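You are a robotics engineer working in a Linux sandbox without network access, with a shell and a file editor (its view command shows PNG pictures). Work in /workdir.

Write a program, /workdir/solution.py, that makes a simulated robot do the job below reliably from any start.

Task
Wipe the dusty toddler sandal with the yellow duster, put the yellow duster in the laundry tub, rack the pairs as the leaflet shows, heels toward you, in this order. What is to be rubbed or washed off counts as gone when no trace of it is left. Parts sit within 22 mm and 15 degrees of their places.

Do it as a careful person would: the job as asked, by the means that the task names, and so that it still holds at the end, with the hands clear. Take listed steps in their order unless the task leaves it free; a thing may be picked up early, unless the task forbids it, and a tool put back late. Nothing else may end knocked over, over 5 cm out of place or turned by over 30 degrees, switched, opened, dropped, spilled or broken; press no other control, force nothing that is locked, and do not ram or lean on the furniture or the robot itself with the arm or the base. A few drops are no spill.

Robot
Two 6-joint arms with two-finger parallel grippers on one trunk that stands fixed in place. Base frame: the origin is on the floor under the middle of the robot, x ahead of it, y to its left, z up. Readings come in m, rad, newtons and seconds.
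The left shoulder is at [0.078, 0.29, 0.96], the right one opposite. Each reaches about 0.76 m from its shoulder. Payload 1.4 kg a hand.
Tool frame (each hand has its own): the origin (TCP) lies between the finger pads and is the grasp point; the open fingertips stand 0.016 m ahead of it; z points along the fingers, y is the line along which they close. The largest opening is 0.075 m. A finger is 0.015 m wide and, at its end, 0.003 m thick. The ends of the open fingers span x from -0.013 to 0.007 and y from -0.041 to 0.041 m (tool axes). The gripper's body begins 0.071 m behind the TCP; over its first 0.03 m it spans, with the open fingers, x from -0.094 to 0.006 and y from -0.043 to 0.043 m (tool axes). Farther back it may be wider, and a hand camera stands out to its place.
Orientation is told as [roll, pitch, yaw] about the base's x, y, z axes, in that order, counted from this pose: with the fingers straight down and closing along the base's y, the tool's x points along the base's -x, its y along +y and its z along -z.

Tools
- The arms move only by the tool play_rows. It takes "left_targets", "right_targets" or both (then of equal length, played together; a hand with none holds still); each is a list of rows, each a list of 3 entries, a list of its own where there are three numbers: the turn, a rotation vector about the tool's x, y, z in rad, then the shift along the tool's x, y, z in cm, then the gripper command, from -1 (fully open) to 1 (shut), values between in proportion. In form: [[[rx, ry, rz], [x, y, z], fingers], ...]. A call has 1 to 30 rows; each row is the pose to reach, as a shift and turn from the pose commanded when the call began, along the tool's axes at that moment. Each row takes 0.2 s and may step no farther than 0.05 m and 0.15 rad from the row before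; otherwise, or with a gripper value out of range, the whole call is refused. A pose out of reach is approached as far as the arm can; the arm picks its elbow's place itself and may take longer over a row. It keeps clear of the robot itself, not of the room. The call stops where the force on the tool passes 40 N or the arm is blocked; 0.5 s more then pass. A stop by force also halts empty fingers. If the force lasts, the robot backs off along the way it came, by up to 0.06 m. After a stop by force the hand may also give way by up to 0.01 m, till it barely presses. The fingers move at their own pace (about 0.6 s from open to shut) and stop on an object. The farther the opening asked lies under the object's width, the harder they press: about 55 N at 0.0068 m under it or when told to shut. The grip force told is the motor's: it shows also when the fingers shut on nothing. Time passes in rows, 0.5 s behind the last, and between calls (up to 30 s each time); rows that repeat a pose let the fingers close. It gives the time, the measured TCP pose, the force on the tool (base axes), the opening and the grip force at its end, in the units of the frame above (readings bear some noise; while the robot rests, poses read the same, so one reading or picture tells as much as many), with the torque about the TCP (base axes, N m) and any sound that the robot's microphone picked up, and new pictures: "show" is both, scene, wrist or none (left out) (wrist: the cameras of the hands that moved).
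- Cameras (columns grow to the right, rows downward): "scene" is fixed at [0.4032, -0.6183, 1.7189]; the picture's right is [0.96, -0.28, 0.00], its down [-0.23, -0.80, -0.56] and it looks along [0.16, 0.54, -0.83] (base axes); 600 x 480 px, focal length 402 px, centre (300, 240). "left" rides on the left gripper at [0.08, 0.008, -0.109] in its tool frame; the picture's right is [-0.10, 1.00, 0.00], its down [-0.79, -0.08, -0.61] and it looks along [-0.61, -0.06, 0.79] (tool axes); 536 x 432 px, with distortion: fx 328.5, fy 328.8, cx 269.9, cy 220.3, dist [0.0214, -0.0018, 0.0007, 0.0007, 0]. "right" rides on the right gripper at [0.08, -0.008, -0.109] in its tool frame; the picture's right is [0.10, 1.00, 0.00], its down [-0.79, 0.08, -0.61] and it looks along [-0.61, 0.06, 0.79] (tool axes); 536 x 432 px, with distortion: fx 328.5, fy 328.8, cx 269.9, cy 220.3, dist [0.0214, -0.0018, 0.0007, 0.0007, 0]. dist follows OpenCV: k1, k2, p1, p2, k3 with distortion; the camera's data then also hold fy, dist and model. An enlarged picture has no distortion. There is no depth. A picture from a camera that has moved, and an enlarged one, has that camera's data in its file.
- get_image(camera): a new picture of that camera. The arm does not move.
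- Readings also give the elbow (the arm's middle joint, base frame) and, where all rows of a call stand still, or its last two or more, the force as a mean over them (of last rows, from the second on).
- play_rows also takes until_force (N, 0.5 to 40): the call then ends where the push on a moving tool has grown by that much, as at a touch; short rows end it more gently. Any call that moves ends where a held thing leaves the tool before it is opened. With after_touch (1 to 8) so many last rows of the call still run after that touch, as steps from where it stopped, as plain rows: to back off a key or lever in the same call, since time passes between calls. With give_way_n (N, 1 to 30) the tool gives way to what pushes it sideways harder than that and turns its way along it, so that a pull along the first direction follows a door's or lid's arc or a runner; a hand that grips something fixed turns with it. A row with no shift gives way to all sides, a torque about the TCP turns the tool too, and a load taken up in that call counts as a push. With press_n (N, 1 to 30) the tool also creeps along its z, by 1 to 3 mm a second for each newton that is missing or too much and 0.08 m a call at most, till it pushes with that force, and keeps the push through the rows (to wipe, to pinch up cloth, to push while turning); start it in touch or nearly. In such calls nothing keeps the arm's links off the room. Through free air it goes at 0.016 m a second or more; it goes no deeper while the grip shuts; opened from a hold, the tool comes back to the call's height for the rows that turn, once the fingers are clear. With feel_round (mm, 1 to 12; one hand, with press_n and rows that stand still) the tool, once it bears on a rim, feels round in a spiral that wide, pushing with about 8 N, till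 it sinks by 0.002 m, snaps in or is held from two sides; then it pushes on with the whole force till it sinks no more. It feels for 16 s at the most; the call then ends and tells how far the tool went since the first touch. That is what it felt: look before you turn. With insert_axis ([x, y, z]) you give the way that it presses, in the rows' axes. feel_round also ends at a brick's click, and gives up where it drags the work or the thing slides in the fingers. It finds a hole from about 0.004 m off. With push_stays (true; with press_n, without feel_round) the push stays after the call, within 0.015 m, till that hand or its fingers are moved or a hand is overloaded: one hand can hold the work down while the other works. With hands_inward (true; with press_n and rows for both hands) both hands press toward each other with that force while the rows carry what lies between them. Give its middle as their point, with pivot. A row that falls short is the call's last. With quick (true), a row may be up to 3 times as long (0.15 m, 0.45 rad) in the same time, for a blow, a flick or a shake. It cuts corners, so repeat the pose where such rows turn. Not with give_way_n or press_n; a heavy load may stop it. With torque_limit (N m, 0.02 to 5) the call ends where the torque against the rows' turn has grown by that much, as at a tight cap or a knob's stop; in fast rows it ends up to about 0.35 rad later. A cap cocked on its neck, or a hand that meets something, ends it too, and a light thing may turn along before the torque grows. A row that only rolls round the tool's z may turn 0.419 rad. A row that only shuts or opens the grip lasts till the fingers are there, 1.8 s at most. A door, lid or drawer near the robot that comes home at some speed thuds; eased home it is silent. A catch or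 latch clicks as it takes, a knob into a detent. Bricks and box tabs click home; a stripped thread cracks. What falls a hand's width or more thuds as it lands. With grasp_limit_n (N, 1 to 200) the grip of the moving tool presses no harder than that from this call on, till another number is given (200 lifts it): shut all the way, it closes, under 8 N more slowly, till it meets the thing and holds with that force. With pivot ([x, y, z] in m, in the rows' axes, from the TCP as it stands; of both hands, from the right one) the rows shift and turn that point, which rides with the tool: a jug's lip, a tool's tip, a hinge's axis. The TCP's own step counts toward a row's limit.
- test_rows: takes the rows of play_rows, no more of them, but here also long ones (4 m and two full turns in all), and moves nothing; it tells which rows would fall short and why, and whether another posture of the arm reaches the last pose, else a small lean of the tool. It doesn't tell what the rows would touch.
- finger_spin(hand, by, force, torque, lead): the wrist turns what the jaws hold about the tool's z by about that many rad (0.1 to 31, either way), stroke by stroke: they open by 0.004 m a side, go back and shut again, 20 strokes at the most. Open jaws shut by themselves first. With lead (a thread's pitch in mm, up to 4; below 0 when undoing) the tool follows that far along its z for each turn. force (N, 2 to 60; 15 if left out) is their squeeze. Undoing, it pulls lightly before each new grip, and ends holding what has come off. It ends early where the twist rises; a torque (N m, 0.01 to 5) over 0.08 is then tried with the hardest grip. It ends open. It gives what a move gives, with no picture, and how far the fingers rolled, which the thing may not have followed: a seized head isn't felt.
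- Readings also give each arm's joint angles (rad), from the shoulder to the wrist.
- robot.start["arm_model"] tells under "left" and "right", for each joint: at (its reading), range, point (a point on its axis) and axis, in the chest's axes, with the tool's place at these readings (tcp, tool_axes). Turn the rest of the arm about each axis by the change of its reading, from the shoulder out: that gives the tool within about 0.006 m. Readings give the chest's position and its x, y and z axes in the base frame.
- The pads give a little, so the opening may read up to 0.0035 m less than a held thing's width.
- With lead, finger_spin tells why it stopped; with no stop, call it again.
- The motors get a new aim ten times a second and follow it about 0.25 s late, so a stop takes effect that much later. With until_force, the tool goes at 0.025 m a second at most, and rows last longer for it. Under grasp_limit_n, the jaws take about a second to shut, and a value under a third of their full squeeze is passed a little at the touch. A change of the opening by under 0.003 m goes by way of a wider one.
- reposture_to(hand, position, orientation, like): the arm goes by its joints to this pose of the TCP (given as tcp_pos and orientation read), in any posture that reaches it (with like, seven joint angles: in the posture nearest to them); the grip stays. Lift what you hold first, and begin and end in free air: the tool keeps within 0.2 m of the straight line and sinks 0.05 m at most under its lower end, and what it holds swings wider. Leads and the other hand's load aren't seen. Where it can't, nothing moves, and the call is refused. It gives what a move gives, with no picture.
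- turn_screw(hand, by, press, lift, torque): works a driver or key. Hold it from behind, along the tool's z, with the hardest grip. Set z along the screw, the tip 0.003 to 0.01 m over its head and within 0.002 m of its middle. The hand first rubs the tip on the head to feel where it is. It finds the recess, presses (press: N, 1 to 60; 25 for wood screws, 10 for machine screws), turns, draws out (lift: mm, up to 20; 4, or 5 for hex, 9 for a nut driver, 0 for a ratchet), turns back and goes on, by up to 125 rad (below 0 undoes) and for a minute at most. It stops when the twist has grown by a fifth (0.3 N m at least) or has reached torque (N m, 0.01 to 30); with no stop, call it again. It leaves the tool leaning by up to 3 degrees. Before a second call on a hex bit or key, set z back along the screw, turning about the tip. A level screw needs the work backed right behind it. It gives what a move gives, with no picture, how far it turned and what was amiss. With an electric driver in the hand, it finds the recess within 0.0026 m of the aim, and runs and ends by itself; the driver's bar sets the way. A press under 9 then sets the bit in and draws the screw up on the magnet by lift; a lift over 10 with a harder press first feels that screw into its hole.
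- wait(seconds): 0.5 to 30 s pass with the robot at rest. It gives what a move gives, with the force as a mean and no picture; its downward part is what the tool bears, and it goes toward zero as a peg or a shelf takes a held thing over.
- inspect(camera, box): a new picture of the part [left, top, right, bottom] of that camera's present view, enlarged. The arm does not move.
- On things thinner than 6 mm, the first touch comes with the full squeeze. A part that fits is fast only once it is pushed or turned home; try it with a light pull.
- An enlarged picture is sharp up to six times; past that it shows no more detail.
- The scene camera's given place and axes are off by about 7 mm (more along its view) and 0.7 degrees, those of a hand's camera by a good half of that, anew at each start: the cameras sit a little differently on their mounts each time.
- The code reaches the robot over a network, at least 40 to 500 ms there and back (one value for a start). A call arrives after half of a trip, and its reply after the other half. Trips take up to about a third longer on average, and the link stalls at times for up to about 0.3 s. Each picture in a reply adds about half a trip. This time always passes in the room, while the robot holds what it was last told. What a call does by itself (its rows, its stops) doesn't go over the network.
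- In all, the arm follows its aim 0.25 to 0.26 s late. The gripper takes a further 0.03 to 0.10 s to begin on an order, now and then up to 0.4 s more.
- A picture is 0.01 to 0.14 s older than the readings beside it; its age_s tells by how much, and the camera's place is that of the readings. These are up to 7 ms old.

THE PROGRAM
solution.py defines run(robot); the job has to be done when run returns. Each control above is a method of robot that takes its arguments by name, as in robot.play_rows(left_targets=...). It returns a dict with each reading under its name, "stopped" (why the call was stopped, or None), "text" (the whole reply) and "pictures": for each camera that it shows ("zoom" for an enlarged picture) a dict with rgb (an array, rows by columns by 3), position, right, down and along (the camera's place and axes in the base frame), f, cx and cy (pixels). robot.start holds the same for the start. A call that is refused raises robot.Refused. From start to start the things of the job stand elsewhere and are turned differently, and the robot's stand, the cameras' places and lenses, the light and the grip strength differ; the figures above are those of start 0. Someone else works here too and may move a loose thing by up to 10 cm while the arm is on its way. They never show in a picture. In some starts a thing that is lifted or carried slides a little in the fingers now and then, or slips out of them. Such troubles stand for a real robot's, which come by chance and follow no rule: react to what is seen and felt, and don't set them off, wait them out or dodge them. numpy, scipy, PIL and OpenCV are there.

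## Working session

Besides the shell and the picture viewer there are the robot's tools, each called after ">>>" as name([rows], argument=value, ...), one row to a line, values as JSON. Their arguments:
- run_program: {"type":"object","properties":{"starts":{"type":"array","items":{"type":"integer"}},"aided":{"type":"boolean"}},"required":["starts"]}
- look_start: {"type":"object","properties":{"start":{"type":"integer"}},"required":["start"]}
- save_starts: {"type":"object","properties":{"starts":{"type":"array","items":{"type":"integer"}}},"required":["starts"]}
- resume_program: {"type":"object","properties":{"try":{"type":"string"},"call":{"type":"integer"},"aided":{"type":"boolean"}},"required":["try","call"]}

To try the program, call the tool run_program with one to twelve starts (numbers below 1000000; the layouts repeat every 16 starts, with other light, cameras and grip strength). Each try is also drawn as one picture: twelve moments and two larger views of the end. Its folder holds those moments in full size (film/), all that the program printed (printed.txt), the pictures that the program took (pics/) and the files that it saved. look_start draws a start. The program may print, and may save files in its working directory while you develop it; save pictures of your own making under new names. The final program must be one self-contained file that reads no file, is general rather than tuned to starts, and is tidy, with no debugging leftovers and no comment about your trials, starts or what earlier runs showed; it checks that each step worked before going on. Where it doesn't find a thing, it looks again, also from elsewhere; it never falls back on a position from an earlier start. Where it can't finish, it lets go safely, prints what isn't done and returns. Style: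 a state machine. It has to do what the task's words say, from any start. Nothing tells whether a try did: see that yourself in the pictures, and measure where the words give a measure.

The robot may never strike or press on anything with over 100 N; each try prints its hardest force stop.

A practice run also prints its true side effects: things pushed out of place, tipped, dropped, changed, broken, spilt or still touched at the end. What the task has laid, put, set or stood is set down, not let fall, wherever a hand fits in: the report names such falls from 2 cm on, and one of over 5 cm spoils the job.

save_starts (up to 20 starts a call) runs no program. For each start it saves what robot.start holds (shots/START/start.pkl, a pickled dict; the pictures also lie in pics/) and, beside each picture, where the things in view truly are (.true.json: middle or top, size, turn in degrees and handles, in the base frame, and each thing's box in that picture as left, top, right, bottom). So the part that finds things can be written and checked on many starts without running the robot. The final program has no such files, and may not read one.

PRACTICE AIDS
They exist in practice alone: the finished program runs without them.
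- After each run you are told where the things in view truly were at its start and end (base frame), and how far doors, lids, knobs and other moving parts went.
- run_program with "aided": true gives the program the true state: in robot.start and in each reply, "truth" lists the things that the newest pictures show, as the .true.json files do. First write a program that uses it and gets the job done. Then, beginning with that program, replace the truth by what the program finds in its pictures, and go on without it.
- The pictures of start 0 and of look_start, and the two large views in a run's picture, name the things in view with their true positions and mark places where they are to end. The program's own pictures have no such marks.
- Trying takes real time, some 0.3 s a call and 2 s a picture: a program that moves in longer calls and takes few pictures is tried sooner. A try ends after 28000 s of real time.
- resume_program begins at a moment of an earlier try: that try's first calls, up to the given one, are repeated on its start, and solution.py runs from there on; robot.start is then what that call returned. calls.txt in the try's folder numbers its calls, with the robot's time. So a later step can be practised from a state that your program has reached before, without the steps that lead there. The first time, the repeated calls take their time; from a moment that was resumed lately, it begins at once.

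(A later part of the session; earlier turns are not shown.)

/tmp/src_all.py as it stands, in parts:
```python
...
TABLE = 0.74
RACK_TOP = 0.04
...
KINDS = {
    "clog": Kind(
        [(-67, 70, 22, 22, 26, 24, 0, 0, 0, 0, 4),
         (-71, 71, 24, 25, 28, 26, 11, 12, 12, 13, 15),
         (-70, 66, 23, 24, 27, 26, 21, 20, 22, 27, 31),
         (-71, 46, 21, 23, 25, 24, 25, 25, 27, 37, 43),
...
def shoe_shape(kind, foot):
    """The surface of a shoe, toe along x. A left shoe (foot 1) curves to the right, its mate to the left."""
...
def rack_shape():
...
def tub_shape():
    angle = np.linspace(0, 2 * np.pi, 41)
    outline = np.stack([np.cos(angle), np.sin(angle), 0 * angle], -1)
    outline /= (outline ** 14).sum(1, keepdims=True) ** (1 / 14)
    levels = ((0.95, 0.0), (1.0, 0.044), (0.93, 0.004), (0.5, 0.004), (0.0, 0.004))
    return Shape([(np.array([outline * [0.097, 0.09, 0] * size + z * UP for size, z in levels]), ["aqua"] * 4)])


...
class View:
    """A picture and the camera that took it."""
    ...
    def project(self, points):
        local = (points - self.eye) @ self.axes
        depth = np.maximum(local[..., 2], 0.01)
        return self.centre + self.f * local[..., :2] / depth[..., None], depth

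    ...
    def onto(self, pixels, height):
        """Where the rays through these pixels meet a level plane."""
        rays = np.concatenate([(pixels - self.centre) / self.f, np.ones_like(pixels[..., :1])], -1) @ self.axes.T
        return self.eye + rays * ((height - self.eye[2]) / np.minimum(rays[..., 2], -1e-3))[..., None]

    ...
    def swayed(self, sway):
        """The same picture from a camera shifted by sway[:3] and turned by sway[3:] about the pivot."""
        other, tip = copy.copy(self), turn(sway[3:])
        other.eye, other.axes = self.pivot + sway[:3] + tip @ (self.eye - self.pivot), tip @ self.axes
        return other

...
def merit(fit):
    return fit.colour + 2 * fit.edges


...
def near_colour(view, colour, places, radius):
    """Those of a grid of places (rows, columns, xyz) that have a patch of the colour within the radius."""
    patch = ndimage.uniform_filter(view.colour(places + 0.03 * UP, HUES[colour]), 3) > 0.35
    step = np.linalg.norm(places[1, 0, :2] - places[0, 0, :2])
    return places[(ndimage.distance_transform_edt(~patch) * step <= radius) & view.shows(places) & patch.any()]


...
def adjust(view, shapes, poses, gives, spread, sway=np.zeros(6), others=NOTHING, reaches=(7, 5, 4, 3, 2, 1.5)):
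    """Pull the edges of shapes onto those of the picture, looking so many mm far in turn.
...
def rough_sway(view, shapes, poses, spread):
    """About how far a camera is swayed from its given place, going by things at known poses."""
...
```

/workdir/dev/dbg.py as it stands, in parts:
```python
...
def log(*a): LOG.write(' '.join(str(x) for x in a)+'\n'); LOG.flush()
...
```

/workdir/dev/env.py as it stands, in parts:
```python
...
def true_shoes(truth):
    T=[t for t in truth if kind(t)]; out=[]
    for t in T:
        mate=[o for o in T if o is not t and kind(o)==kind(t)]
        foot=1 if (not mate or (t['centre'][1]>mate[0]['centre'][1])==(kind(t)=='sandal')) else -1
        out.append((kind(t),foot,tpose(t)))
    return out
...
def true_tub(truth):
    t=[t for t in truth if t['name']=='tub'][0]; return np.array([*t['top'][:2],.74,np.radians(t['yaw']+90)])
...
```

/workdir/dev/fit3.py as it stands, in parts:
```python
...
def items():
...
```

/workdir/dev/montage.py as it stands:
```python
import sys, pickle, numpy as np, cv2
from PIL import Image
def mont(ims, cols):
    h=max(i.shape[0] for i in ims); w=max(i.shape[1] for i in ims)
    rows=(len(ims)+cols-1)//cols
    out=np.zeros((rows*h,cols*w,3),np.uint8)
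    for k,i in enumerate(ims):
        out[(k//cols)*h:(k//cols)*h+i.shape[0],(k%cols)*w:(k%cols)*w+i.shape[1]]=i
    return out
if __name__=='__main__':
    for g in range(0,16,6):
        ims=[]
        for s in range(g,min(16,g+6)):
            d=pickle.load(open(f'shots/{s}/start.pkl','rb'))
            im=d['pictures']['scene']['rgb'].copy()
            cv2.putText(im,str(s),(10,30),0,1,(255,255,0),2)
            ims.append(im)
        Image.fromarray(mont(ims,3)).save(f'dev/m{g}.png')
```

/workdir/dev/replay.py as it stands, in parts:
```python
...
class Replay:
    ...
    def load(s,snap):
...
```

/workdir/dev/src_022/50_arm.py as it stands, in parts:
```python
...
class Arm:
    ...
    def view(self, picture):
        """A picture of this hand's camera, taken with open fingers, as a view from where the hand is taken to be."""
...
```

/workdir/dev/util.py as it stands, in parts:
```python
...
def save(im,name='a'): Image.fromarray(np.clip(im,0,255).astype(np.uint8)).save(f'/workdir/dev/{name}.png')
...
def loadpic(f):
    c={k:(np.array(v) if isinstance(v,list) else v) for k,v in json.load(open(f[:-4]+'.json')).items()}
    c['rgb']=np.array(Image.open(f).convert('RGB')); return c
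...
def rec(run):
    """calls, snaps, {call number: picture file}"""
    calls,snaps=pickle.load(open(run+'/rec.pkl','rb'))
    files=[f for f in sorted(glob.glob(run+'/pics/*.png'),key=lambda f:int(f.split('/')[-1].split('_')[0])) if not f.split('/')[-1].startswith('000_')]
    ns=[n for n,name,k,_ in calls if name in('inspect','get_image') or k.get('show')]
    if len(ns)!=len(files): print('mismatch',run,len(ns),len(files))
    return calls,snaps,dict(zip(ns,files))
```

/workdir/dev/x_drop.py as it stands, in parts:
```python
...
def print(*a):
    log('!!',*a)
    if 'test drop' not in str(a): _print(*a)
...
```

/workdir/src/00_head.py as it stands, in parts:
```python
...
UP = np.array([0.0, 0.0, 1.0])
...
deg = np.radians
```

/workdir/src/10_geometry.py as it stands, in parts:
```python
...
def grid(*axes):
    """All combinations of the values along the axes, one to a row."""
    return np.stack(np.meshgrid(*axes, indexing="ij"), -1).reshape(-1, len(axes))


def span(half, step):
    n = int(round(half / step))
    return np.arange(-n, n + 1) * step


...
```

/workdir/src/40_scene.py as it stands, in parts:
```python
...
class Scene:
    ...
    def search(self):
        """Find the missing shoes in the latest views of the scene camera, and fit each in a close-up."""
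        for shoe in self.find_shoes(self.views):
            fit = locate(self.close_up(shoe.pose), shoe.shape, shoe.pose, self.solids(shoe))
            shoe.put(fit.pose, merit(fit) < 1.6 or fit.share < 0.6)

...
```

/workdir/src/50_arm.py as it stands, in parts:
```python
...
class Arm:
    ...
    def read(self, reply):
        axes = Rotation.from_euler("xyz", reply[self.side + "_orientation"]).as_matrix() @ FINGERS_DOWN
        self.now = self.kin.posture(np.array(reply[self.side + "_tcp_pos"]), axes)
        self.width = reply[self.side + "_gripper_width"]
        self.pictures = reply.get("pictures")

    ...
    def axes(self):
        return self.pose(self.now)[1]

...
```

View /workdir/dev/a.png

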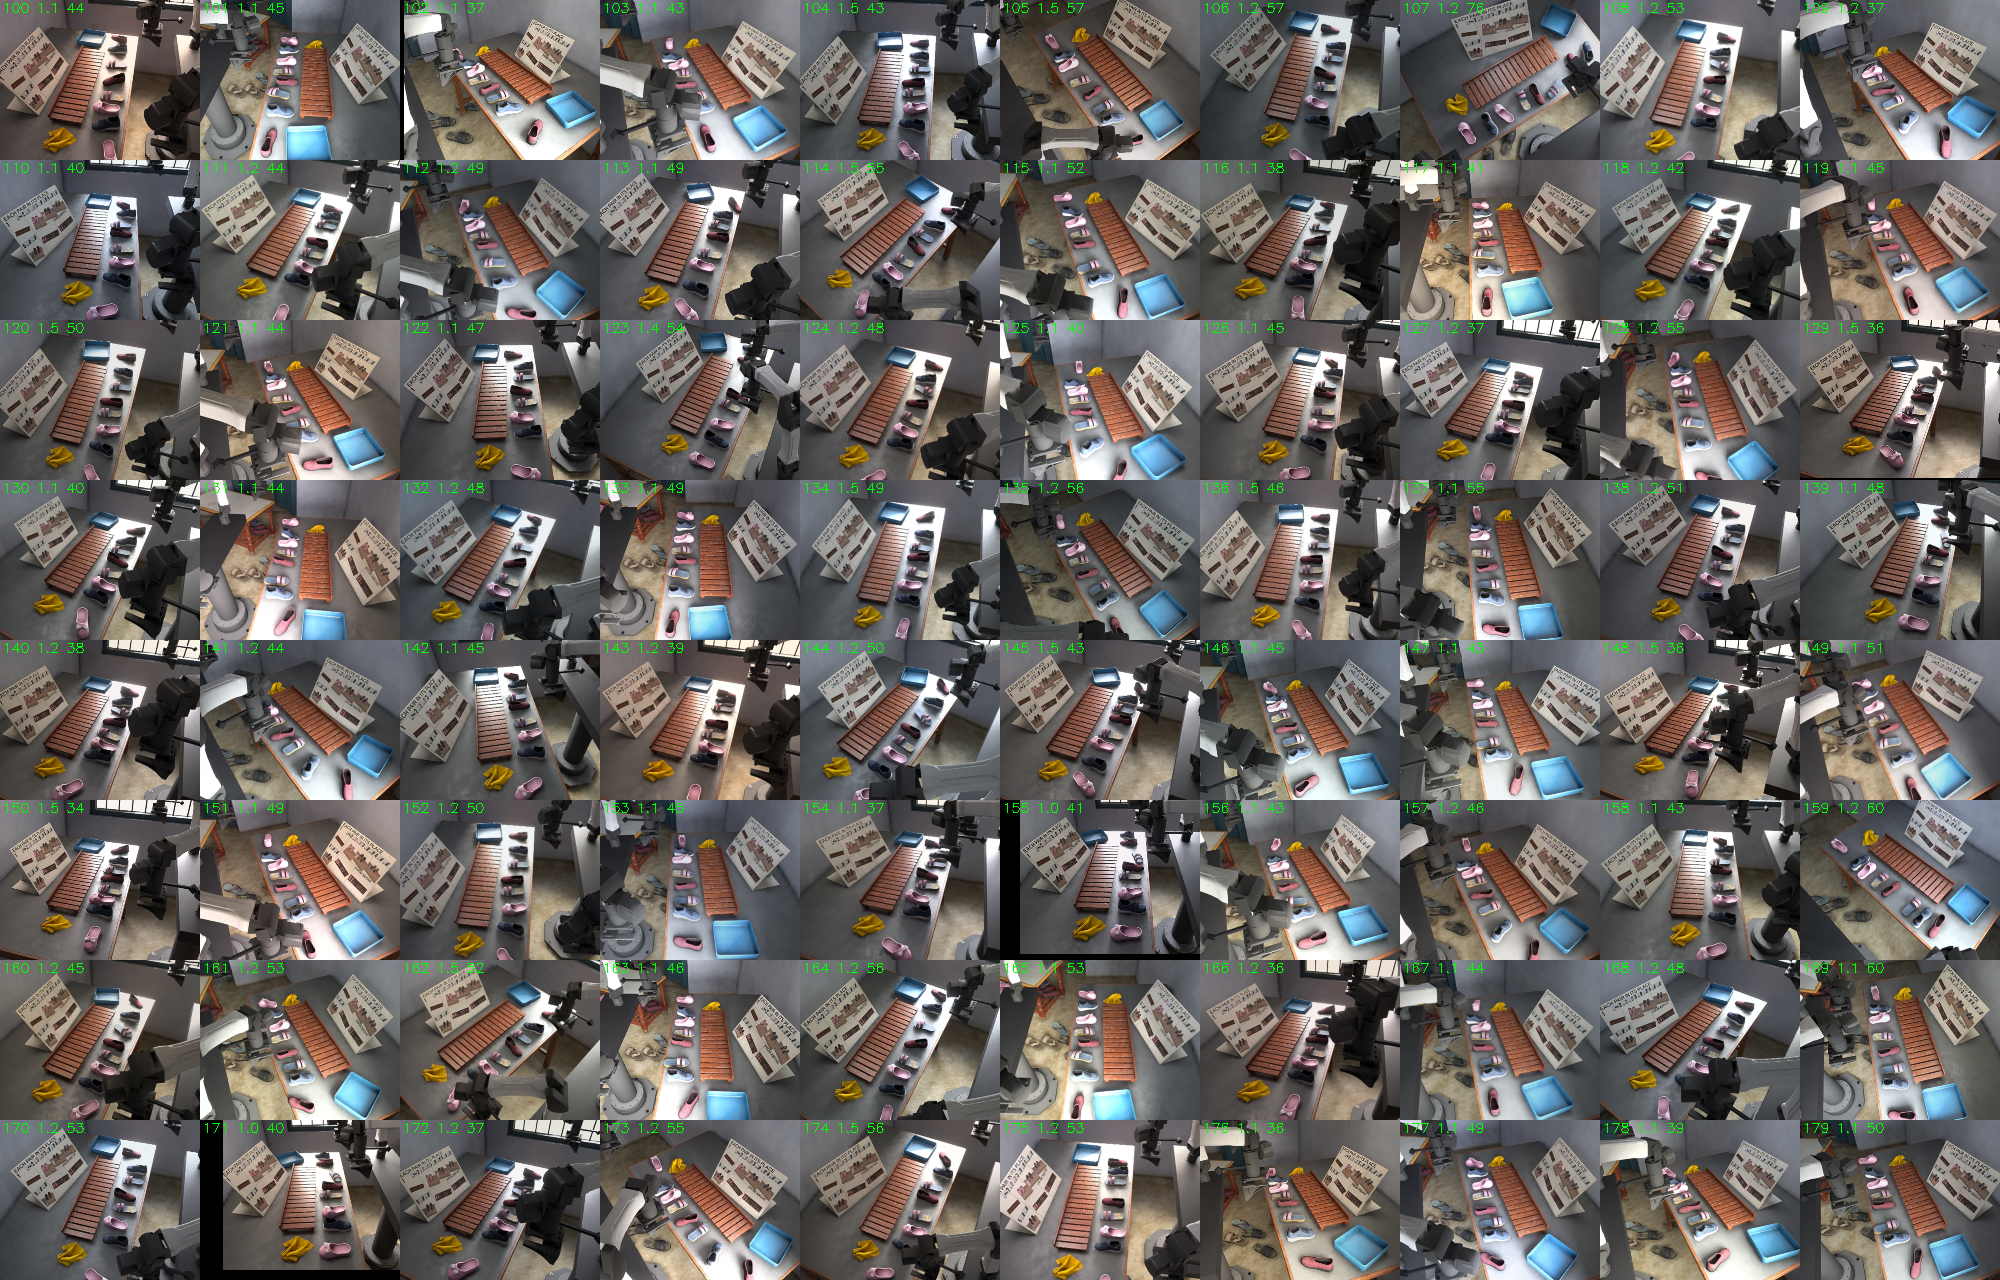

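```bash
cd /workdir
cat > dev/t_truecam.py <<'E'
UPTO='5'
exec(open('/workdir/dev/env.py').read())
RACK={10:(-.05,-.05),13:(-.05,-.05),14:(-.05,-.05),11:(-.1,-.1)}
def rack_of(s): d=RACK.get(s%16,(0,0)); return np.array([.721+d[0],.05+d[1],.74,0])
SH={(k,f):shoe_shape(KINDS[k],f) for k in KINDS for f in (1,-1)}; RS=rack_shape(); TS=tub_shape()
def layout(s): return json.load(open(f'/workdir/shots/{96+16+s%16}/pics/000_scene.true.json'))['things']
FULL={}
def truth_for(s):
    if s%16 not in FULL: FULL[s%16]=max((json.load(open(f'/workdir/shots/{n}/pics/000_scene.true.json'))['things'] for n in range(100,180) if n%16==s%16),key=len)
    return FULL[s%16]
def true_sway(view,s):
    T=truth_for(s); sh=true_shoes(T)
    shapes=[RS,TS]+[SH[k,f] for k,f,p in sh]; poses=[rack_of(s),true_tub(T)]+[p for k,f,p in sh]
    spread=np.diag([.008]*3+[.012]*3)**2
    best=None
    sway=rough_sway(view,shapes,poses,spread)
    sway,_,fits=adjust(view,shapes,poses,[1e-4]*len(shapes),spread,sway,reaches=(9,7,5,4,3,3))
    return sway,fits
if __name__=='__main__' and len(sys.argv)>1 and sys.argv[1]=='make':
    out={}
    P={s:f'/workdir/shots/{s}/pics/000_scene.png' for s in range(100,180)}
    for f in glob.glob('/workdir/runs/02[2-6]_*/pics/000_scene.png'): P[int(f.split('start')[1].split('/')[0])]=f
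    for s,f in sorted(P.items()):
        v=View(loadpic(f)); sway,fits=true_sway(v,s); out[s]=(f,sway)
        c=v.swayed(sway); pts=np.array([[.52,.4,.76],[.52,-.4,.76]]); e=v.onto(c.project(pts)[0],.76)-pts
        print(s,(sway*1000).round().astype(int),(e[:,:2]*1000).round().astype(int).tolist(),f'rack {fits[0].colour:.2f} {fits[0].edges:.2f} shoes {np.median([merit(f) for f in fits[2:]]):.2f}')
    pickle.dump(out,open('/workdir/dev/truecam.pkl','wb'))
E
time OMP_NUM_THREADS=1 python3 dev/t_truecam.py make > /tmp/tc.txt; awk 'NR%3==0' /tmp/tc.txt; python3 - <<'E'
import pickle,numpy as np
d=pickle.load(open('/workdir/dev/truecam.pkl','rb')); S=np.array([v[1] for v in d.values()]); print(len(S),S.std(0)*1000,np.abs(S).max(0)*1000)
E
sort -k1,1n /tmp/tc.txt | awk '{print $(NF-3)+2*$(NF-2), $0}' | sort -n | head -12
```

```text
18 [ 5  5  2  7 -3  4] [[-9, -12], [-11, -19]] rack 0.91 0.80 shoes 2.04
21 [ 6 -8  3  9  2 -7] [[-11, -27], [-7, -4]] rack 0.94 0.63 shoes 2.01
24 [  6 -10 -10   2   6   9] [[-2, 4], [-9, -8]] rack 0.86 0.77 shoes 2.03
27 [-6 -8 10 -3  4 -8] [[-4, 6], [1, 10]] rack 0.55 0.52 shoes 1.92
30 [ -1  14  -3  -5   7 -15] [[13, -8], [24, -4]] rack 0.85 0.80 shoes 2.00
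33 [ 4  5 14 10 -4 -8] [[-9, -11], [-1, -7]] rack 0.95 0.82 shoes 1.91
36 [  2 -10   2  -5  -3  -9] [[-13, 18], [-7, 17]] rack 0.95 0.80 shoes 1.89
39 [  3  15   1 -16  12  -8] [[9, 9], [14, 6]] rack 0.88 0.77 shoes 2.13
42 [-4  5 -3 -6 -8  1] [[-6, 5], [-7, 15]] rack 0.04 0.72 shoes 2.05
100 [ 0 -1 -6 -3 -1 -9] [[4, 1], [11, 0]] rack 0.77 0.81 shoes 1.90
103 [ -3   6  -4 -19  -4   3] [[11, 46], [4, 12]] rack 0.94 0.65 shoes 1.77
106 [-3 12  2  2 -7  3] [[-5, -14], [-8, -13]] rack 0.91 0.78 shoes 2.10
109 [ -5   5  -5 -18   1  -6] [[14, 58], [10, 17]] rack 0.93 0.71 shoes 2.05
112 [  0  -1  -4   3 -10   2] [[-6, -3], [-7, -1]] rack 0.89 0.65 shoes 2.06
115 [ -3   5 -14  -4  -7   0] [[0, 18], [-1, 2]] rack 0.89 0.74 shoes 2.08
118 [ 2  3 -3 -7 -7 -2] [[-7, 4], [-7, 14]] rack 0.87 0.76 shoes 1.81
121 [ -9 -10   1   8  -1   2] [[8, -12], [8, 2]] rack 0.93 0.70 shoes 1.81
124 [ 5  3  2 -8  0  4] [[-8, 6], [-13, 19]] rack 0.92 0.77 shoes 1.95
127 [ 4 -4  7 -4 13 -5] [[6, 13], [10, 26]] rack 0.84 0.79 shoes 2.03
130 [ 2 18 13  5 12  1] [[4, -17], [4, -15]] rack 0.91 0.79 shoes 2.06
133 [ -6  -4   8 -15 -13 -16] [[-25, 29], [-11, 15]] rack 0.88 0.67 shoes 2.00
136 [ -3   0  -5   5  -3 -11] [[7, -9], [16, -20]] rack 0.78 0.77 shoes 2.05
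139 [  8 -10  -8   0   3   2] [[-4, 7], [-5, -2]] rack 0.83 0.83 shoes 2.10
142 [  1  -4 -11   3  -2  -9] [[-1, -6], [5, -23]] rack 0.55 0.77 shoes 2.07
145 [  1  -8 -16  -1  -4   4] [[-3, -1], [-7, -11]] rack 0.88 0.80 shoes 2.17
148 [ 6  2 -8 -9 -1 -7] [[-2, 7], [1, 18]] rack 0.91 0.81 shoes 1.56
151 [-4  6 -9 -7 -8  2] [[3, 18], [0, 2]] rack 0.89 0.74 shoes 1.95
154 [  3  -5 -10  11 -10  11] [[-11, -14], [-17, -45]] rack 0.86 0.74 shoes 2.08
157 [ 1 -4  2 -6 -7  1] [[-4, 12], [-7, 7]] rack 0.89 0.72 shoes 2.12
160 [  9  -3  -8   7  -7 -14] [[-7, -3], [5, -20]] rack 0.87 0.82 shoes 1.91
163 [-1  4 -1 10 -9 -7] [[-13, -25], [-9, -13]] rack 0.93 0.67 shoes 2.01
166 [ 3  5  0  0 -7 -4] [[-6, -3], [-3, -2]] rack 0.87 0.75 shoes 1.87
169 [-6  7 -3  2 -2  0] [[4, -7], [4, -8]] rack 0.94 0.78 shoes 1.94
172 [-2 11 10 -6  5 -7] [[4, 3], [8, 23]] rack 0.91 0.79 shoes 1.87
175 [  1   1  -2  -8  -1 -18] [[4, 7], [18, 15]] rack 0.86 0.77 shoes 1.92
178 [ 6  1 -3  4  7 11] [[12, -6], [5, -5]] rack 0.92 0.64 shoes 1.80
109 [4.72769314 6.24747915 5.8249308  6.75284129 7.12805165 7.23950648] [13.77582424 18.23771727 15.6812286  20.72908066 19.87292149 22.25909626]
1.48 42 [-4  5 -3 -6 -8  1] [[-6, 5], [-7, 15]] rack 0.04 0.72 shoes 2.05
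1.59 27 [-6 -8 10 -3  4 -8] [[-4, 6], [1, 10]] rack 0.55 0.52 shoes 1.92
2.04 158 [-1  2  2  3  5 -6] [[7, -4], [12, -8]] rack 0.56 0.74 shoes 1.98
2.05 131 [ -1   1   4   8 -10   4] [[1, -25], [-4, -10]] rack 0.93 0.56 shoes 1.87
2.06 153 [  1 -10   5  -5   4 -12] [[-13, 14], [-2, 12]] rack 0.90 0.58 shoes 1.96
2.07 171 [ 3 -1  0  1 -7 -4] [[-6, 0], [-2, -3]] rack 0.53 0.77 shoes 2.19
2.08 26 [ 4  6  9  1  5 -8] [[3, -4], [10, 4]] rack 0.66 0.71 shoes 1.95
2.09 142 [  1  -4 -11   3  -2  -9] [[-1, -6], [5, -23]] rack 0.55 0.77 shoes 2.07
2.11 37 [ 1 -4  4  4 -2 -6] [[-8, -15], [-4, -3]] rack 0.93 0.59 shoes 2.08
2.12 165 [ -6   2  -1  -3   2 -10] [[-2, 6], [6, 1]] rack 0.88 0.62 shoes 1.82
2.13 35 [ -6   3   7  -2 -10  -9] [[-13, -6], [-5, -4]] rack 0.93 0.60 shoes 1.82
2.16 125 [-3  0  4  0  3  2] [[8, -5], [6, -2]] rack 0.94 0.61 shoes 1.88
real	3m15.403s
user	3m6.111s
sys	0m5.327s
```

```bash
cd /workdir && cat > dev/t_rack.py <<'E'
import time
sys_argv=__import__('sys').argv[:]; __import__('sys').argv=sys_argv[:1]
exec(open('/workdir/dev/t_truecam.py').read())
TC=pickle.load(open('/workdir/dev/truecam.pkl','rb'))
SPREAD=np.diag([.006]*3+[.008]*3)**2
def find(view):
    xs, ys = np.arange(0.4, 0.95, 0.012), span(0.36, 0.012)
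    places = near_colour(view, "wood", grid(xs, ys, [TABLE]).reshape(len(xs), -1, 3), 0.1)
    rough = search(view, RS, places, deg(span(20, 4)), count=1)[0]
    tries=[]
    for pitch in span(0.024, 0.006):
        sway=np.r_[0,0,0,pitch*view.axes[:,0]]; camera=view.swayed(sway)
        middle=camera.onto(view.project(rough[:3]+RACK_TOP*UP)[0],TABLE+RACK_TOP)-RACK_TOP*UP
        places=middle+grid(span(.012,.004),span(.06,.003),[0])
        for pose in search(camera,RS,places,rough[3]+deg(span(3,1.5)),count=2,apart=.02):
            sw,_,(fit,)=adjust(view,[RS],[pose],[.03],SPREAD,sway)
            tries.append((merit(fit),sw,fit))
    tries.sort(key=lambda t:-t[0])
    return rough,tries
res=[]
for s,(f,true) in sorted(TC.items()):
    if len(sys_argv)>1 and s%2!=int(sys_argv[1]): continue
    v=View(loadpic(f)); t0=time.time(); rough,tries=find(v); m,sw,fit=tries[0]
    c=v.swayed(true); cal=v.swayed(sw); pts=np.array([[.52,.4,.76],[.52,-.4,.76]]); rk=rack_of(s)
    e=cal.onto(c.project(pts)[0],.76)-pts; e0=v.onto(c.project(pts)[0],.76)-pts
    mid=cal.onto(c.project(rk[:3]+.04*UP)[0],.78)
    def px_(t): return v.swayed(t[1]).project(t[2].pose[:3]+.04*UP)[0]
    other=max([t[0] for t in tries if np.linalg.norm(px_(t)-px_(tries[0]))>4],default=0)
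    print(s,f'm{m:.2f} lead{m-other:.2f} rackerr',((fit.pose[:2]-mid[:2])*1000).round().astype(int),'err',(e[:,:2]*1000).round().astype(int).tolist(),'was',(e0[:,:2]*1000).round().astype(int).tolist(),f't{time.time()-t0:.1f}',flush=True)
E
(OMP_NUM_THREADS=1 python3 dev/t_rack.py 0 > /tmp/r0.txt &  OMP_NUM_THREADS=1 python3 dev/t_rack.py 1 > /tmp/r1.txt; wait); cat > dev/t_rack_sum.py <<'E'
import re,numpy as np
L=sorted(open('/tmp/r0.txt').readlines()+open('/tmp/r1.txt').readlines(),key=lambda l:int(l.split()[0]))
A=np.array([[float(x) for x in re.findall(r'-?\d+\.?\d*',l)] for l in L])
print(len(A),'err sd',A[:,5:9].std(0).round(1),'diff sd',(A[:,6]-A[:,8]).std().round(1),'was',A[:,9:13].std(0).round(1),(A[:,10]-A[:,12]).std().round(1),'t',A[:,-1].mean())
for l,a in zip(L,A):
    if abs(a[3:5]).max()>4 or abs(a[6]-a[8])>10 or a[2]<.05 or abs(a[5:9]).max()>22: print(l,end='')
E
python3 dev/t_rack_sum.py
```

```text
109 err sd [8.2 8.9 9.8 9.7] diff sd 4.7 was [ 8.8 14.4 10.  13.3] 11.4 t 2.9431192660550454
21 m2.20 lead0.04 rackerr [4 1] err [[-14, 9], [-8, 7]] was [[-11, -27], [-7, -4]] t3.9
30 m2.46 lead0.14 rackerr [2 0] err [[12, -9], [23, -5]] was [[13, -8], [24, -4]] t2.8
35 m2.13 lead0.05 rackerr [5 2] err [[-13, -19], [-6, -9]] was [[-13, -6], [-5, -4]] t3.0
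37 m2.14 lead0.04 rackerr [ 3 -5] err [[-10, 1], [-5, 2]] was [[-8, -15], [-4, -3]] t3.2
40 m2.26 lead0.02 rackerr [ 2 -1] err [[10, 5], [22, 5]] was [[11, 4], [22, 5]] t2.8
41 m2.21 lead0.03 rackerr [ 0 -2] err [[-10, -4], [-2, 4]] was [[-11, -31], [-4, -6]] t2.9
42 m1.47 lead0.04 rackerr [4 7] err [[-6, -33], [-6, -60]] was [[-6, 5], [-7, 15]] t2.5
102 m2.36 lead0.03 rackerr [-1  0] err [[-9, 1], [-5, 4]] was [[-2, 17], [1, 9]] t3.3
117 m2.28 lead0.09 rackerr [-2 -2] err [[-3, -9], [-3, 2]] was [[-1, 21], [-1, 12]] t3.1
129 m2.50 lead0.17 rackerr [1 0] err [[-14, 3], [-32, 3]] was [[-6, -9], [-24, -25]] t2.9
133 m2.26 lead0.07 rackerr [1 1] err [[-24, -8], [-11, 0]] was [[-25, 29], [-11, 15]] t3.1
142 m2.09 lead0.04 rackerr [0 0] err [[1, 6], [8, 9]] was [[-1, -6], [5, -23]] t2.6
144 m2.58 lead0.22 rackerr [0 0] err [[-10, 22], [-2, 25]] was [[-8, 24], [-1, 28]] t3.2
150 m2.42 lead0.09 rackerr [1 0] err [[17, 5], [25, 10]] was [[20, -3], [29, -7]] t2.7
154 m2.35 lead0.10 rackerr [ 0 -1] err [[-15, 4], [-25, 8]] was [[-11, -14], [-17, -45]] t2.6
158 m2.03 lead0.01 rackerr [1 0] err [[5, -3], [10, -4]] was [[7, -4], [12, -8]] t2.3
165 m2.20 lead0.04 rackerr [ 4 -4] err [[-7, 9], [1, 3]] was [[-2, 6], [6, 1]] t3.0
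171 m2.07 lead0.04 rackerr [-1 -1] err [[-5, 4], [-2, 9]] was [[-6, 0], [-2, -3]] t2.5
```

```bash
cd /workdir && python3 - <<'E'
import glob,re
for r in sorted(glob.glob('runs/026_*')):
    L=open(r+'/log.txt').read().split('\n'); out=[]
    for i,l in enumerate(L):
        if 'DROP' in l or 'left the tool' in l and 'STOP' in l:
            t=''
            for m in L[i+1:i+9]:
                if 'TILT' in m: t=m.strip()[5:].replace('toddler ',''); break
                if 'CHOOSE' in m: break
            out.append(l.strip()[:45].replace('DROP ','')+' '+t)
    print(r[-2:],'\n   '.join(out))
E
```

```text
27 49 left clog [422, 126, 836] 
   111 left sandal [492, 15, 826] [('dusty sandal', 18, [474, -10, 782])]
   206 right trainer [439, 169, 811] 
   270 left slip-on [457, -387, 842] 
   310 right slip-on [444, -89, 799] 
34 50 left clog [580, 226, 842] [('clog', 17, [569, 225, 782])]
   89 right clog [497, 418, 795] 
   130 left sandal [600, 105, 827] [('dusty sandal', 16, [564, 113, 780])]
   173 right sandal [575, -51, 843] [('sandal', 17, [569, -69, 781])]
   270 right trainer [499, 167, 812] 
   336 left slip-on [576, -353, 842] 
   375 right slip-on [482, -15, 804] 
35 72 right clog [623, 342, 877] 
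   121 right slip-on [497, 122, 861] [('slip-on', 94, [525, -14, 763])]
36 STOP 68 stopped in row 5 (left hand): the hel 
   107 right clog [539, 374, 883] 
37 51 left clog [603, 240, 841] [('clog', 23, [588, 226, 787])]
38 50 left clog [652, 271, 841] 
   138 left sandal [645, 132, 831] [('dusty sandal', 30, [613, 117, 794])]
   207 right sandal [611, 2, 826] [('sandal', 9, [630, -22, 802])]
39 49 left clog [649, 273, 844] [('clog', 33, [614, 232, 796])]
40 358 right clog [673, 281, 876] [('clog', 165, [670, 389, 759])]
   474 left trainer [500, -191, 808] [('clog', 165, [716, 231, 798])]
   518 right trainer [500, 328, 808] [('clog', 165, [716, 231, 798])]
   583 left slip-on [576, -360, 841] [('clog', 165, [716, 231, 798])]
41 49 left clog [601, 270, 844] [('clog', 24, [595, 263, 789])]
   135 right trainer [577, -116, 867] [('trainer', 4, [620, -44, 814])]
   201 right clog [615, 311, 888] [('trainer', 4, [620, -44, 814])]
   246 left sandal [517, 94, 827] [('trainer', 4, [620, -44, 814])]
   313 left trainer [630, -27, 906] [('trainer', 31, [684, -79, 841]), ('trainer', 4, [620, -44, 814])]
42 
45 74 right clog [580, 391, 882] 
   113 left sandal [539, 68, 830] [('dusty sandal', 17, [519, 76, 781])]
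   207 right trainer [444, 111, 809] 
   254 left slip-on [513, -391, 800] 
   294 right slip-on [445, -68, 798] 
46 49 left clog [588, 240, 839] 
   88 right clog [599, 267, 878] [('clog', 81, [650, 363, 770])]
```

```bash
cd /workdir && grep -v "sight#\|settle" runs/026_start40/log.txt | sed -n '62,112p' | cut -c1-150; echo ......; grep -v "sight#\|settle" runs/026_start38/log.txt | grep -A32 "DROP 207" | cut -c1-150
```

```text
     leftness left trainer y0.34 -8.0 side-2 el100 
     left clog moved[1, 0] -0 true[512, 219, 740] 20 tilt0 d[13, 7] -1
     leftness left clog y0.23 9.5 side2 el98 
     left sandal moved[0, 0] -0 true[535, 102, 740] 8 tilt0 d[15, 7] 0
     leftness left sandal y0.11 11.2 side1 el98 [0.4531 0.3988]
     left slip-on moved[1, 0] 1 true[545, 19, 740] 0 tilt0 d[16, 7] 4
     leftness left slip-on y0.03 -9.2 side-3 el90 
     right sandal moved[1, 0] 0 true[517, -116, 740] 2 tilt0 d[16, 6] 1
     leftness right sandal y-0.11 -13.2 side-5 el91 [-0.0215  0.0096]
     right trainer moved[-1, -1] -2 true[530, -243, 740] -18 tilt0 d[17, 6] -2
   TOLD [np.True_, np.True_, np.False_] None
76 t214 SURVEY 
78 t214 CHOOSE 
78 t214 SEARCH 
79 t225 SURVEY 
   found right trainer true[530, -243, 740] -18 tilt0 d[17, 7] -0
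82 t225 CHOOSE 
82 t225 TELL_FEET 
     right clog moved[0, 0] -0 true[519, 503, 740] 130 tilt0 d[11, 6] 0
     leftness right clog y0.51 -8.9 side0 el99 
     left trainer moved[0, 0] 0 true[524, 337, 740] -16 tilt0 d[11, 7] 3
     leftness left trainer y0.34 -8.6 side-2 el99 
     left clog moved[0, 0] 0 true[512, 219, 740] 20 tilt0 d[14, 7] -1
     leftness left clog y0.23 9.9 side0 el99 
     left sandal moved[0, 0] 0 true[535, 102, 740] 8 tilt0 d[15, 7] 1
     leftness left sandal y0.11 10.7 side0 el99 [0.4491 0.3948]
     left slip-on moved[1, 0] 0 true[545, 19, 740] 0 tilt0 d[16, 6] 4
     leftness left slip-on y0.03 -9.4 side1 el90 
     right sandal moved[0, 0] -0 true[517, -116, 740] 2 tilt0 d[16, 7] 0
   TOLD [np.True_, np.False_, np.False_] None
95 t267 SURVEY 
97 t267 CHOOSE 
97 t267 SEARCH 
98 t275 SURVEY 
   found right sandal true[517, -116, 740] 2 tilt0 d[16, 7] 1
101 t275 CHOOSE 
101 t275 TELL_FEET 
     right clog moved[1, 0] -0 true[519, 503, 740] 130 tilt0 d[12, 6] 0
     leftness right clog y0.51 -8.9 side2 el100 
     left trainer moved[1, 0] -0 true[524, 337, 740] -16 tilt0 d[12, 7] 3
     leftness left trainer y0.34 -9.3 side-2 el98 
     left clog moved[0, 0] -0 true[512, 219, 740] 20 tilt0 d[14, 7] -1
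     leftness left clog y0.23 10.0 side2 el99 
     left sandal moved[0, 0] 0 true[535, 102, 740] 8 tilt0 d[15, 7] 1
     leftness left sandal y0.11 11.1 side-1 el98 [0.4598 0.4082]
     left slip-on moved[0, 0] 0 true[545, 19, 740] 0 tilt0 d[16, 6] 4
     leftness left slip-on y0.03 -9.1 side-3 el89 
     right sandal moved[0, 0] -0 true[517, -116, 740] 2 tilt0 d[16, 6] 0
   TOLD [np.True_, np.False_, np.False_] None
114 t317 SURVEY 
116 t317 CHOOSE 
......
   DROP 207 right sandal [611, 2, 826]
!! PLACE: test drop right sandal
208 t395 RECOVER 
209 t400 SURVEY 
   TILT [('toddler sandal', 9, [630, -22, 802])]
211 t400 CHOOSE 
211 t400 SEARCH 
   found right sandal true[630, -22, 779] 11 tilt9 d[-1, -53] -9
212 t400 CHOOSE 
212 t400 APPROACH right sandal right tilt27 st-0.04 f0 -> [526, -118, 740] 0 cost2.96
     right sandal moved[26, 30] -16 true[630, -22, 779] 11 tilt9 d[25, -23] -25
214 t415 SURVEY 
   TILT [('toddler sandal', 9, [630, -22, 802])]
216 t415 CHOOSE 
216 t415 SEARCH 
217 t424 SURVEY 
   TILT [('toddler sandal', 9, [630, -22, 802])]
   found right sandal true[630, -22, 779] 11 tilt9 d[-1, -53] -9
220 t424 CHOOSE 
220 t424 APPROACH right sandal right tilt27 st-0.04 f0 -> [526, -118, 740] 0 cost2.88
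     right sandal moved[25, 30] -29 true[630, -22, 779] 11 tilt9 d[24, -23] -38
222 t439 SURVEY 
   TILT [('toddler sandal', 9, [630, -22, 802])]
224 t439 CHOOSE 
224 t439 SEARCH 
225 t447 SURVEY 
   TILT [('toddler sandal', 9, [630, -22, 802])]
   found right sandal true[630, -22, 779] 11 tilt9 d[-1, -53] -9
228 t447 CHOOSE 
228 t447 APPROACH right sandal right tilt27 st-0.04 f0 -> [526, -118, 740] 0 cost2.86
     right sandal moved[20, 31] -16 true[630, -22, 779] 11 tilt9 d[20, -23] -25
230 t460 SURVEY 
   TILT [('toddler sandal', 9, [630, -22, 802])]
```

```bash
cd /workdir && sed -n '14,62p' runs/026_start40/log.txt | cut -c1-170; grep -B3 "TOLD" runs/026_start40/log.txt | grep sight | cut -c1-170 | head
```

```text
13 t6 ALIGN 
   sight#15 right q[1, -31, -20, -13] w[6, 9, 3] inn[15, 10, 5, -6, -38, -18] rra:2.4/0.5 ttu:2.1/0.4 rsa:1.3/0.6 rtr:1.6/0.7 lsl:1.7/0.5
   sight#18 left q[8, -9, -12, 30] w[8, 6, 3] inn[11, 6, 5, -21, -9, 37] rra:2.4/0.5 lcl:2.5/0.7 lsa:1.9/0.7 ltr:2.0/0.7 lsl:0.0/0.0
18 t59 CHOOSE 
18 t59 TELL_FEET 
   sight#20 left q[7, -10, -14, 31] w[8, 8, 3] inn[0, 1, -1, -1, -4, 0] ltr:2.2/0.3 rcl:2.5/1.0
     right clog moved[-1, 1] -0 true[519, 503, 740] 130 tilt0 d[8, 8] 2
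     leftness right clog y0.51 -8.4 side-1 el99 
   sight#22 left q[8, -11, -14, 29] w[9, 6, 3] inn[2, -1, 0, 0, 0, 0] lcl:2.5/0.7 ltr:2.1/1.0
     left trainer moved[0, 1] 1 true[524, 337, 740] -16 tilt0 d[10, 7] 3
     leftness left trainer y0.34 -8.9 side-7 el100 
   sight#24 left q[9, -12, -14, 29] w[9, 5, 2] inn[1, 0, -1, 0, -3, 2] lsa:2.2/0.6 ltr:2.0/0.3 lcl:2.4/1.0
     left clog moved[0, 1] 0 true[512, 219, 740] 20 tilt0 d[13, 7] -1
     leftness left clog y0.23 9.1 side0 el99 
   sight#26 left q[10, -14, -16, 29] w[9, 5, 2] inn[0, 0, -1, -4, -2, -1] lcl:2.1/0.7 lsl:2.2/0.7 lsa:2.2/1.0
     left sandal moved[0, 0] -1 true[535, 102, 740] 8 tilt0 d[14, 7] 0
     leftness left sandal y0.11 10.3 side2 el99 [0.4434 0.3833]
   sight#28 left q[10, -14, -18, 28] w[10, 6, 2] inn[0, 0, -1, -2, 2, -2] lcl:2.2/0.2 lsa:2.0/0.9 rsa:2.0/0.3 lsl:2.0/1.0
     left slip-on moved[1, -1] 0 true[545, 19, 740] 0 tilt0 d[15, 7] 3
     leftness left slip-on y0.03 -9.1 side-0 el90 
   sight#31 right q[1, -33, -23, -15] w[7, 9, 3] inn[3, -2, 1, -3, -7, -3] rtr:1.9/0.3 lsl:2.2/0.4 rsa:1.3/1.0
     right sandal moved[-1, -1] 0 true[517, -116, 740] 2 tilt0 d[15, 6] 1
     leftness right sandal y-0.11 -12.0 side-3 el90 [-0.0229  0.008 ]
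   sight#34 right q[1, -32, -21, -15] w[8, 9, 3] inn[1, 2, 1, 3, 0, 1] ttu:0.0/0.0 rsl:2.3/0.6 rtr:1.1/1.0
     right trainer moved[-1, 0] -1 true[530, -243, 740] -18 tilt0 d[17, 7] -1
   TOLD [np.True_, np.True_, np.False_] None
34 t105 SURVEY 
36 t105 CHOOSE 
36 t105 SEARCH 
37 t112 SURVEY 
   found right trainer true[530, -243, 740] -18 tilt0 d[17, 7] -0
40 t112 CHOOSE 
40 t112 TELL_FEET 
   sight#42 left q[11, -15, -18, 28] w[9, 6, 1] inn[0, 1, -1, 1, 0, 1] ltr:2.1/0.4 rcl:2.5/1.0
     right clog moved[3, -3] -2 true[519, 503, 740] 130 tilt0 d[11, 6] 0
     leftness right clog y0.51 -8.1 side2 el100 
   sight#44 left q[10, -15, -18, 28] w[9, 6, 1] inn[0, 0, 0, 0, 0, -1] lcl:2.4/0.7 ltr:2.1/1.0
     left trainer moved[1, 0] -0 true[524, 337, 740] -16 tilt0 d[11, 7] 3
     leftness left trainer y0.34 -8.7 side-2 el100 
   sight#46 left q[11, -16, -17, 28] w[9, 6, 1] inn[0, 0, 0, 1, -2, 2] lsa:2.2/0.6 ltr:2.0/0.4 lcl:2.4/1.0
     left clog moved[0, 0] 0 true[512, 219, 740] 20 tilt0 d[13, 7] -1
     leftness left clog y0.23 9.7 side0 el99 
   sight#48 left q[11, -17, -18, 28] w[9, 6, 1] inn[0, 0, -1, -3, -2, -1] lcl:2.2/0.7 lsl:2.3/0.7 lsa:2.2/1.0
     left sandal moved[1, 0] 0 true[535, 102, 740] 8 tilt0 d[15, 7] 1
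     leftness left sandal y0.11 10.9 side-1 el99 [0.4417 0.3856]
   sight#50 left q[10, -17, -19, 27] w[9, 6, 1] inn[0, 0, -1, -1, 1, -3] lcl:2.0/0.2 lsa:2.0/0.9 rsa:2.1/0.3 lsl:2.0/1.0
     left slip-on moved[0, 0] 0 true[545, 19, 740] 0 tilt0 d[15, 7] 3
     leftness left slip-on y0.03 -9.2 side-2 el90 
   sight#53 right q[1, -33, -21, -16] w[8, 9, 3] inn[0, -1, 0, -1, -2, -3] rtr:1.8/0.3 lsl:2.0/0.3 rsa:1.3/1.0
   sight#34 right q[1, -32, -21, -15] w[8, 9, 3] inn[1, 2, 1, 3, 0, 1] ttu:0.0/0.0 rsl:2.3/0.6 rtr:1.1/1.0
   sight#55 right q[2, -33, -21, -17] w[8, 9, 3] inn[1, 1, 0, 1, -1, 0] rsa:1.9/0.4 rsl:2.2/0.2 rtr:1.0/1.0
   sight#76 right q[2, -33, -21, -19] w[8, 9, 3] inn[1, 1, 0, 0, -1, 0] rsa:1.8/0.4 rsl:2.2/0.2 rtr:1.0/1.0
   sight#95 right q[2, -33, -21, -20] w[8, 9, 3] inn[0, -1, 0, 0, -1, -2] rtr:1.7/0.3 lsl:2.1/0.4 rsa:1.2/1.0
   sight#114 right q[2, -34, -22, -21] w[8, 8, 3] inn[0, 0, 0, 0, -2, -2] rtr:1.8/0.3 lsl:2.0/0.4 rsa:1.2/1.0
   sight#133 right q[2, -34, -22, -22] w[8, 8, 3] inn[0, 0, 0, 0, -2, -3] rtr:1.8/0.3 lsl:2.1/0.4 rsa:1.2/1.0
   sight#152 right q[1, -34, -22, -23] w[8, 8, 3] inn[0, 0, 0, 0, -2, -2] rtr:1.8/0.3 lsl:2.1/0.4 rsa:1.2/1.0
   sight#171 right q[1, -35, -23, -24] w[8, 9, 3] inn[0, 0, 0, 0, -2, -2] rtr:1.8/0.3 lsl:2.1/0.4 rsa:1.2/1.0
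   sight#190 right q[1, -35, -23, -25] w[8, 9, 3] inn[0, 0, 0, 0, -2, -2] rtr:1.9/0.3 lsl:2.0/0.3 rsa:1.2/1.0
   sight#209 right q[1, -35, -23, -26] w[8, 9, 3] inn[0, 0, 0, 0, -1, -2] rtr:1.8/0.3 lsl:2.1/0.4 rsa:1.2/1.0
```

```bash
cd /workdir && python3 - <<'E'
import sys; sys.path.insert(0,'dev')
from util import *
ims=[]
for run,ns in (('runs/026_start40',(15,31,34)),('runs/026_start38',(212,214,211))):
    c,s,P=rec(run); ims.append(np.hstack([cv2.resize(loadpic(P[n])['rgb'],(536,432)) for n in ns]))
c,s,P=rec('runs/026_start35'); N=[n for n in P if n>122][:12]; print(N)
ims.append(np.hstack([cv2.resize(loadpic(P[n])['rgb'],(536,432)) for n in N[2:5]]))
save(np.vstack(ims))
E
grep -v "settle" runs/026_start35/log.txt | grep -A40 "DROP 121" | cut -c1-170
```

```text
[124, 125, 127, 129, 131, 133, 135, 137, 139, 141, 142, 143]
   DROP 121 right slip-on [497, 122, 861]
!! PLACE: test drop right slip-on
122 t262 RECOVER 
123 t265 SURVEY 
   TILT [('toddler slip-on', 94, [525, -14, 763])]
125 t265 CHOOSE 
125 t265 SEARCH 
   found right slip-on None
125 t265 LOOK_AROUND 
   sight#127 right q[2, -6, -2, 23] w[-9, -4, 1] inn[-1, 1, 0, 0, -3, 4] ttu:2.3/0.5 ltr:2.0/0.7 lsl:2.4/1.0
   sight#129 right q[-1, -8, -1, 26] w[-10, -4, 0] inn[-3, -2, 0, -1, -2, 0] rra:2.1/0.5 ttu:2.4/0.9 lsl:2.2/0.3
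   sight#131 right q[-1, -9, -1, 25] w[-11, -5, 0] inn[-1, -1, 1, 3, -4, 1] rra:2.4/0.4 ttu:2.3/0.1 rsa:2.2/0.8 ltr:1.6/1.0 lsl:2.4/0.8
   sight#133 right q[3, -9, 1, 24] w[-11, -6, -1] inn[-2, 1, -1, 5, 3, 7] rra:2.4/0.7 ttu:2.2/0.6 lsl:2.6/0.1
   sight#135 right q[3, -7, 1, 24] w[-11, -7, -1] inn[0, -1, 0, -2, 1, 0] rra:2.5/0.5 lcl:0.0/0.0 rcl:2.2/0.5 lsa:2.2/1.0 rsa:2.2/0.7 ltr:2.1/0.3
   sight#137 right q[4, -6, 2, 25] w[-11, -7, -1] inn[-1, 0, -1, -2, 4, 5] rra:2.5/0.8 rcl:1.9/0.4 lsa:0.0/0.0
   sight#139 right q[5, -5, 3, 24] w[-11, -8, -2] inn[0, -1, -1, -2, 2, -1] rra:2.4/0.6 lcl:2.0/0.2 rcl:2.1/1.0 lsa:2.2/1.0 rtr:1.8/0.8
139 t305 CHOOSE 
139 t305 EXAMINE 
   sight#141 right q[4, -6, 2, 24] w[-10, -9, -1] inn[1, -1, 1, -2, -2, -3] rra:2.4/0.3 rcl:2.3/0.3 lsa:2.2/1.0 rsa:2.3/0.8 ltr:2.0/0.2 rsl:0.8/1.0
     right slip-on moved[0, 6] -180 true[525, -14, 736] -146 tilt94 d[-11, -16] -34
141 t310 SURVEY 
   TILT [('toddler slip-on', 94, [525, -14, 763])]
143 t310 CHOOSE 
143 t310 SEARCH 
144 t318 SURVEY 
   TILT [('toddler slip-on', 94, [525, -14, 763])]
   found right slip-on None
146 t318 LOOK_AROUND 
   sight#148 right q[5, -5, 4, 23] w[-9, -9, -1] inn[1, 1, 1, 2, -3, 1] ttu:2.3/0.5 ltr:1.9/0.7 lsl:2.5/1.0
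   sight#150 right q[5, -6, 4, 24] w[-9, -9, -1] inn[0, -1, 0, -2, -1, -1] rra:2.1/0.5 ttu:2.3/0.9 lsl:2.3/0.3
   sight#152 right q[4, -6, 4, 24] w[-9, -9, -1] inn[0, 0, 0, 2, -2, 0] rra:2.5/0.4 ttu:2.2/0.1 rsa:2.3/0.8 ltr:1.6/0.9 lsl:2.4/0.8
   sight#154 right q[6, -6, 5, 24] w[-10, -9, -2] inn[-1, 1, 0, 3, 1, 5] rra:2.4/0.7 ttu:2.2/0.6 lsl:0.0/0.0
   sight#156 right q[5, -5, 5, 24] w[-9, -9, -1] inn[0, -1, 0, -2, 1, -1] rra:2.6/0.5 lcl:0.0/0.0 rcl:2.3/0.5 lsa:2.2/1.0 rsa:2.2/0.7 ltr:1.9/0.3
   sight#158 right q[6, -4, 6, 25] w[-9, -9, -1] inn[0, 0, 0, -3, 3, 4] rra:2.5/0.8 rcl:1.9/0.4 lsa:0.0/0.0
   sight#160 right q[5, -4, 6, 25] w[-9, -9, -2] inn[0, -1, -1, -1, 0, -2] rra:2.5/0.6 lcl:2.1/0.2 rcl:2.1/1.0 lsa:2.2/1.0 rtr:1.8/0.8
160 t360 CHOOSE 
160 t360 EXAMINE 
   sight#162 right q[5, -4, 6, 24] w[-9, -10, -2] inn[1, -1, 1, 0, -1, -3] rra:2.3/0.5 rcl:2.3/0.4 lsa:2.2/1.0 rsa:2.2/0.7 ltr:0.0/0.0 rsl:0.8/0.9
     right slip-on moved[-31, 1] -167 true[525, -14, 736] -146 tilt94 d[-30, -20] -22
162 t365 SURVEY 
   TILT [('toddler slip-on', 94, [525, -14, 763])]
```

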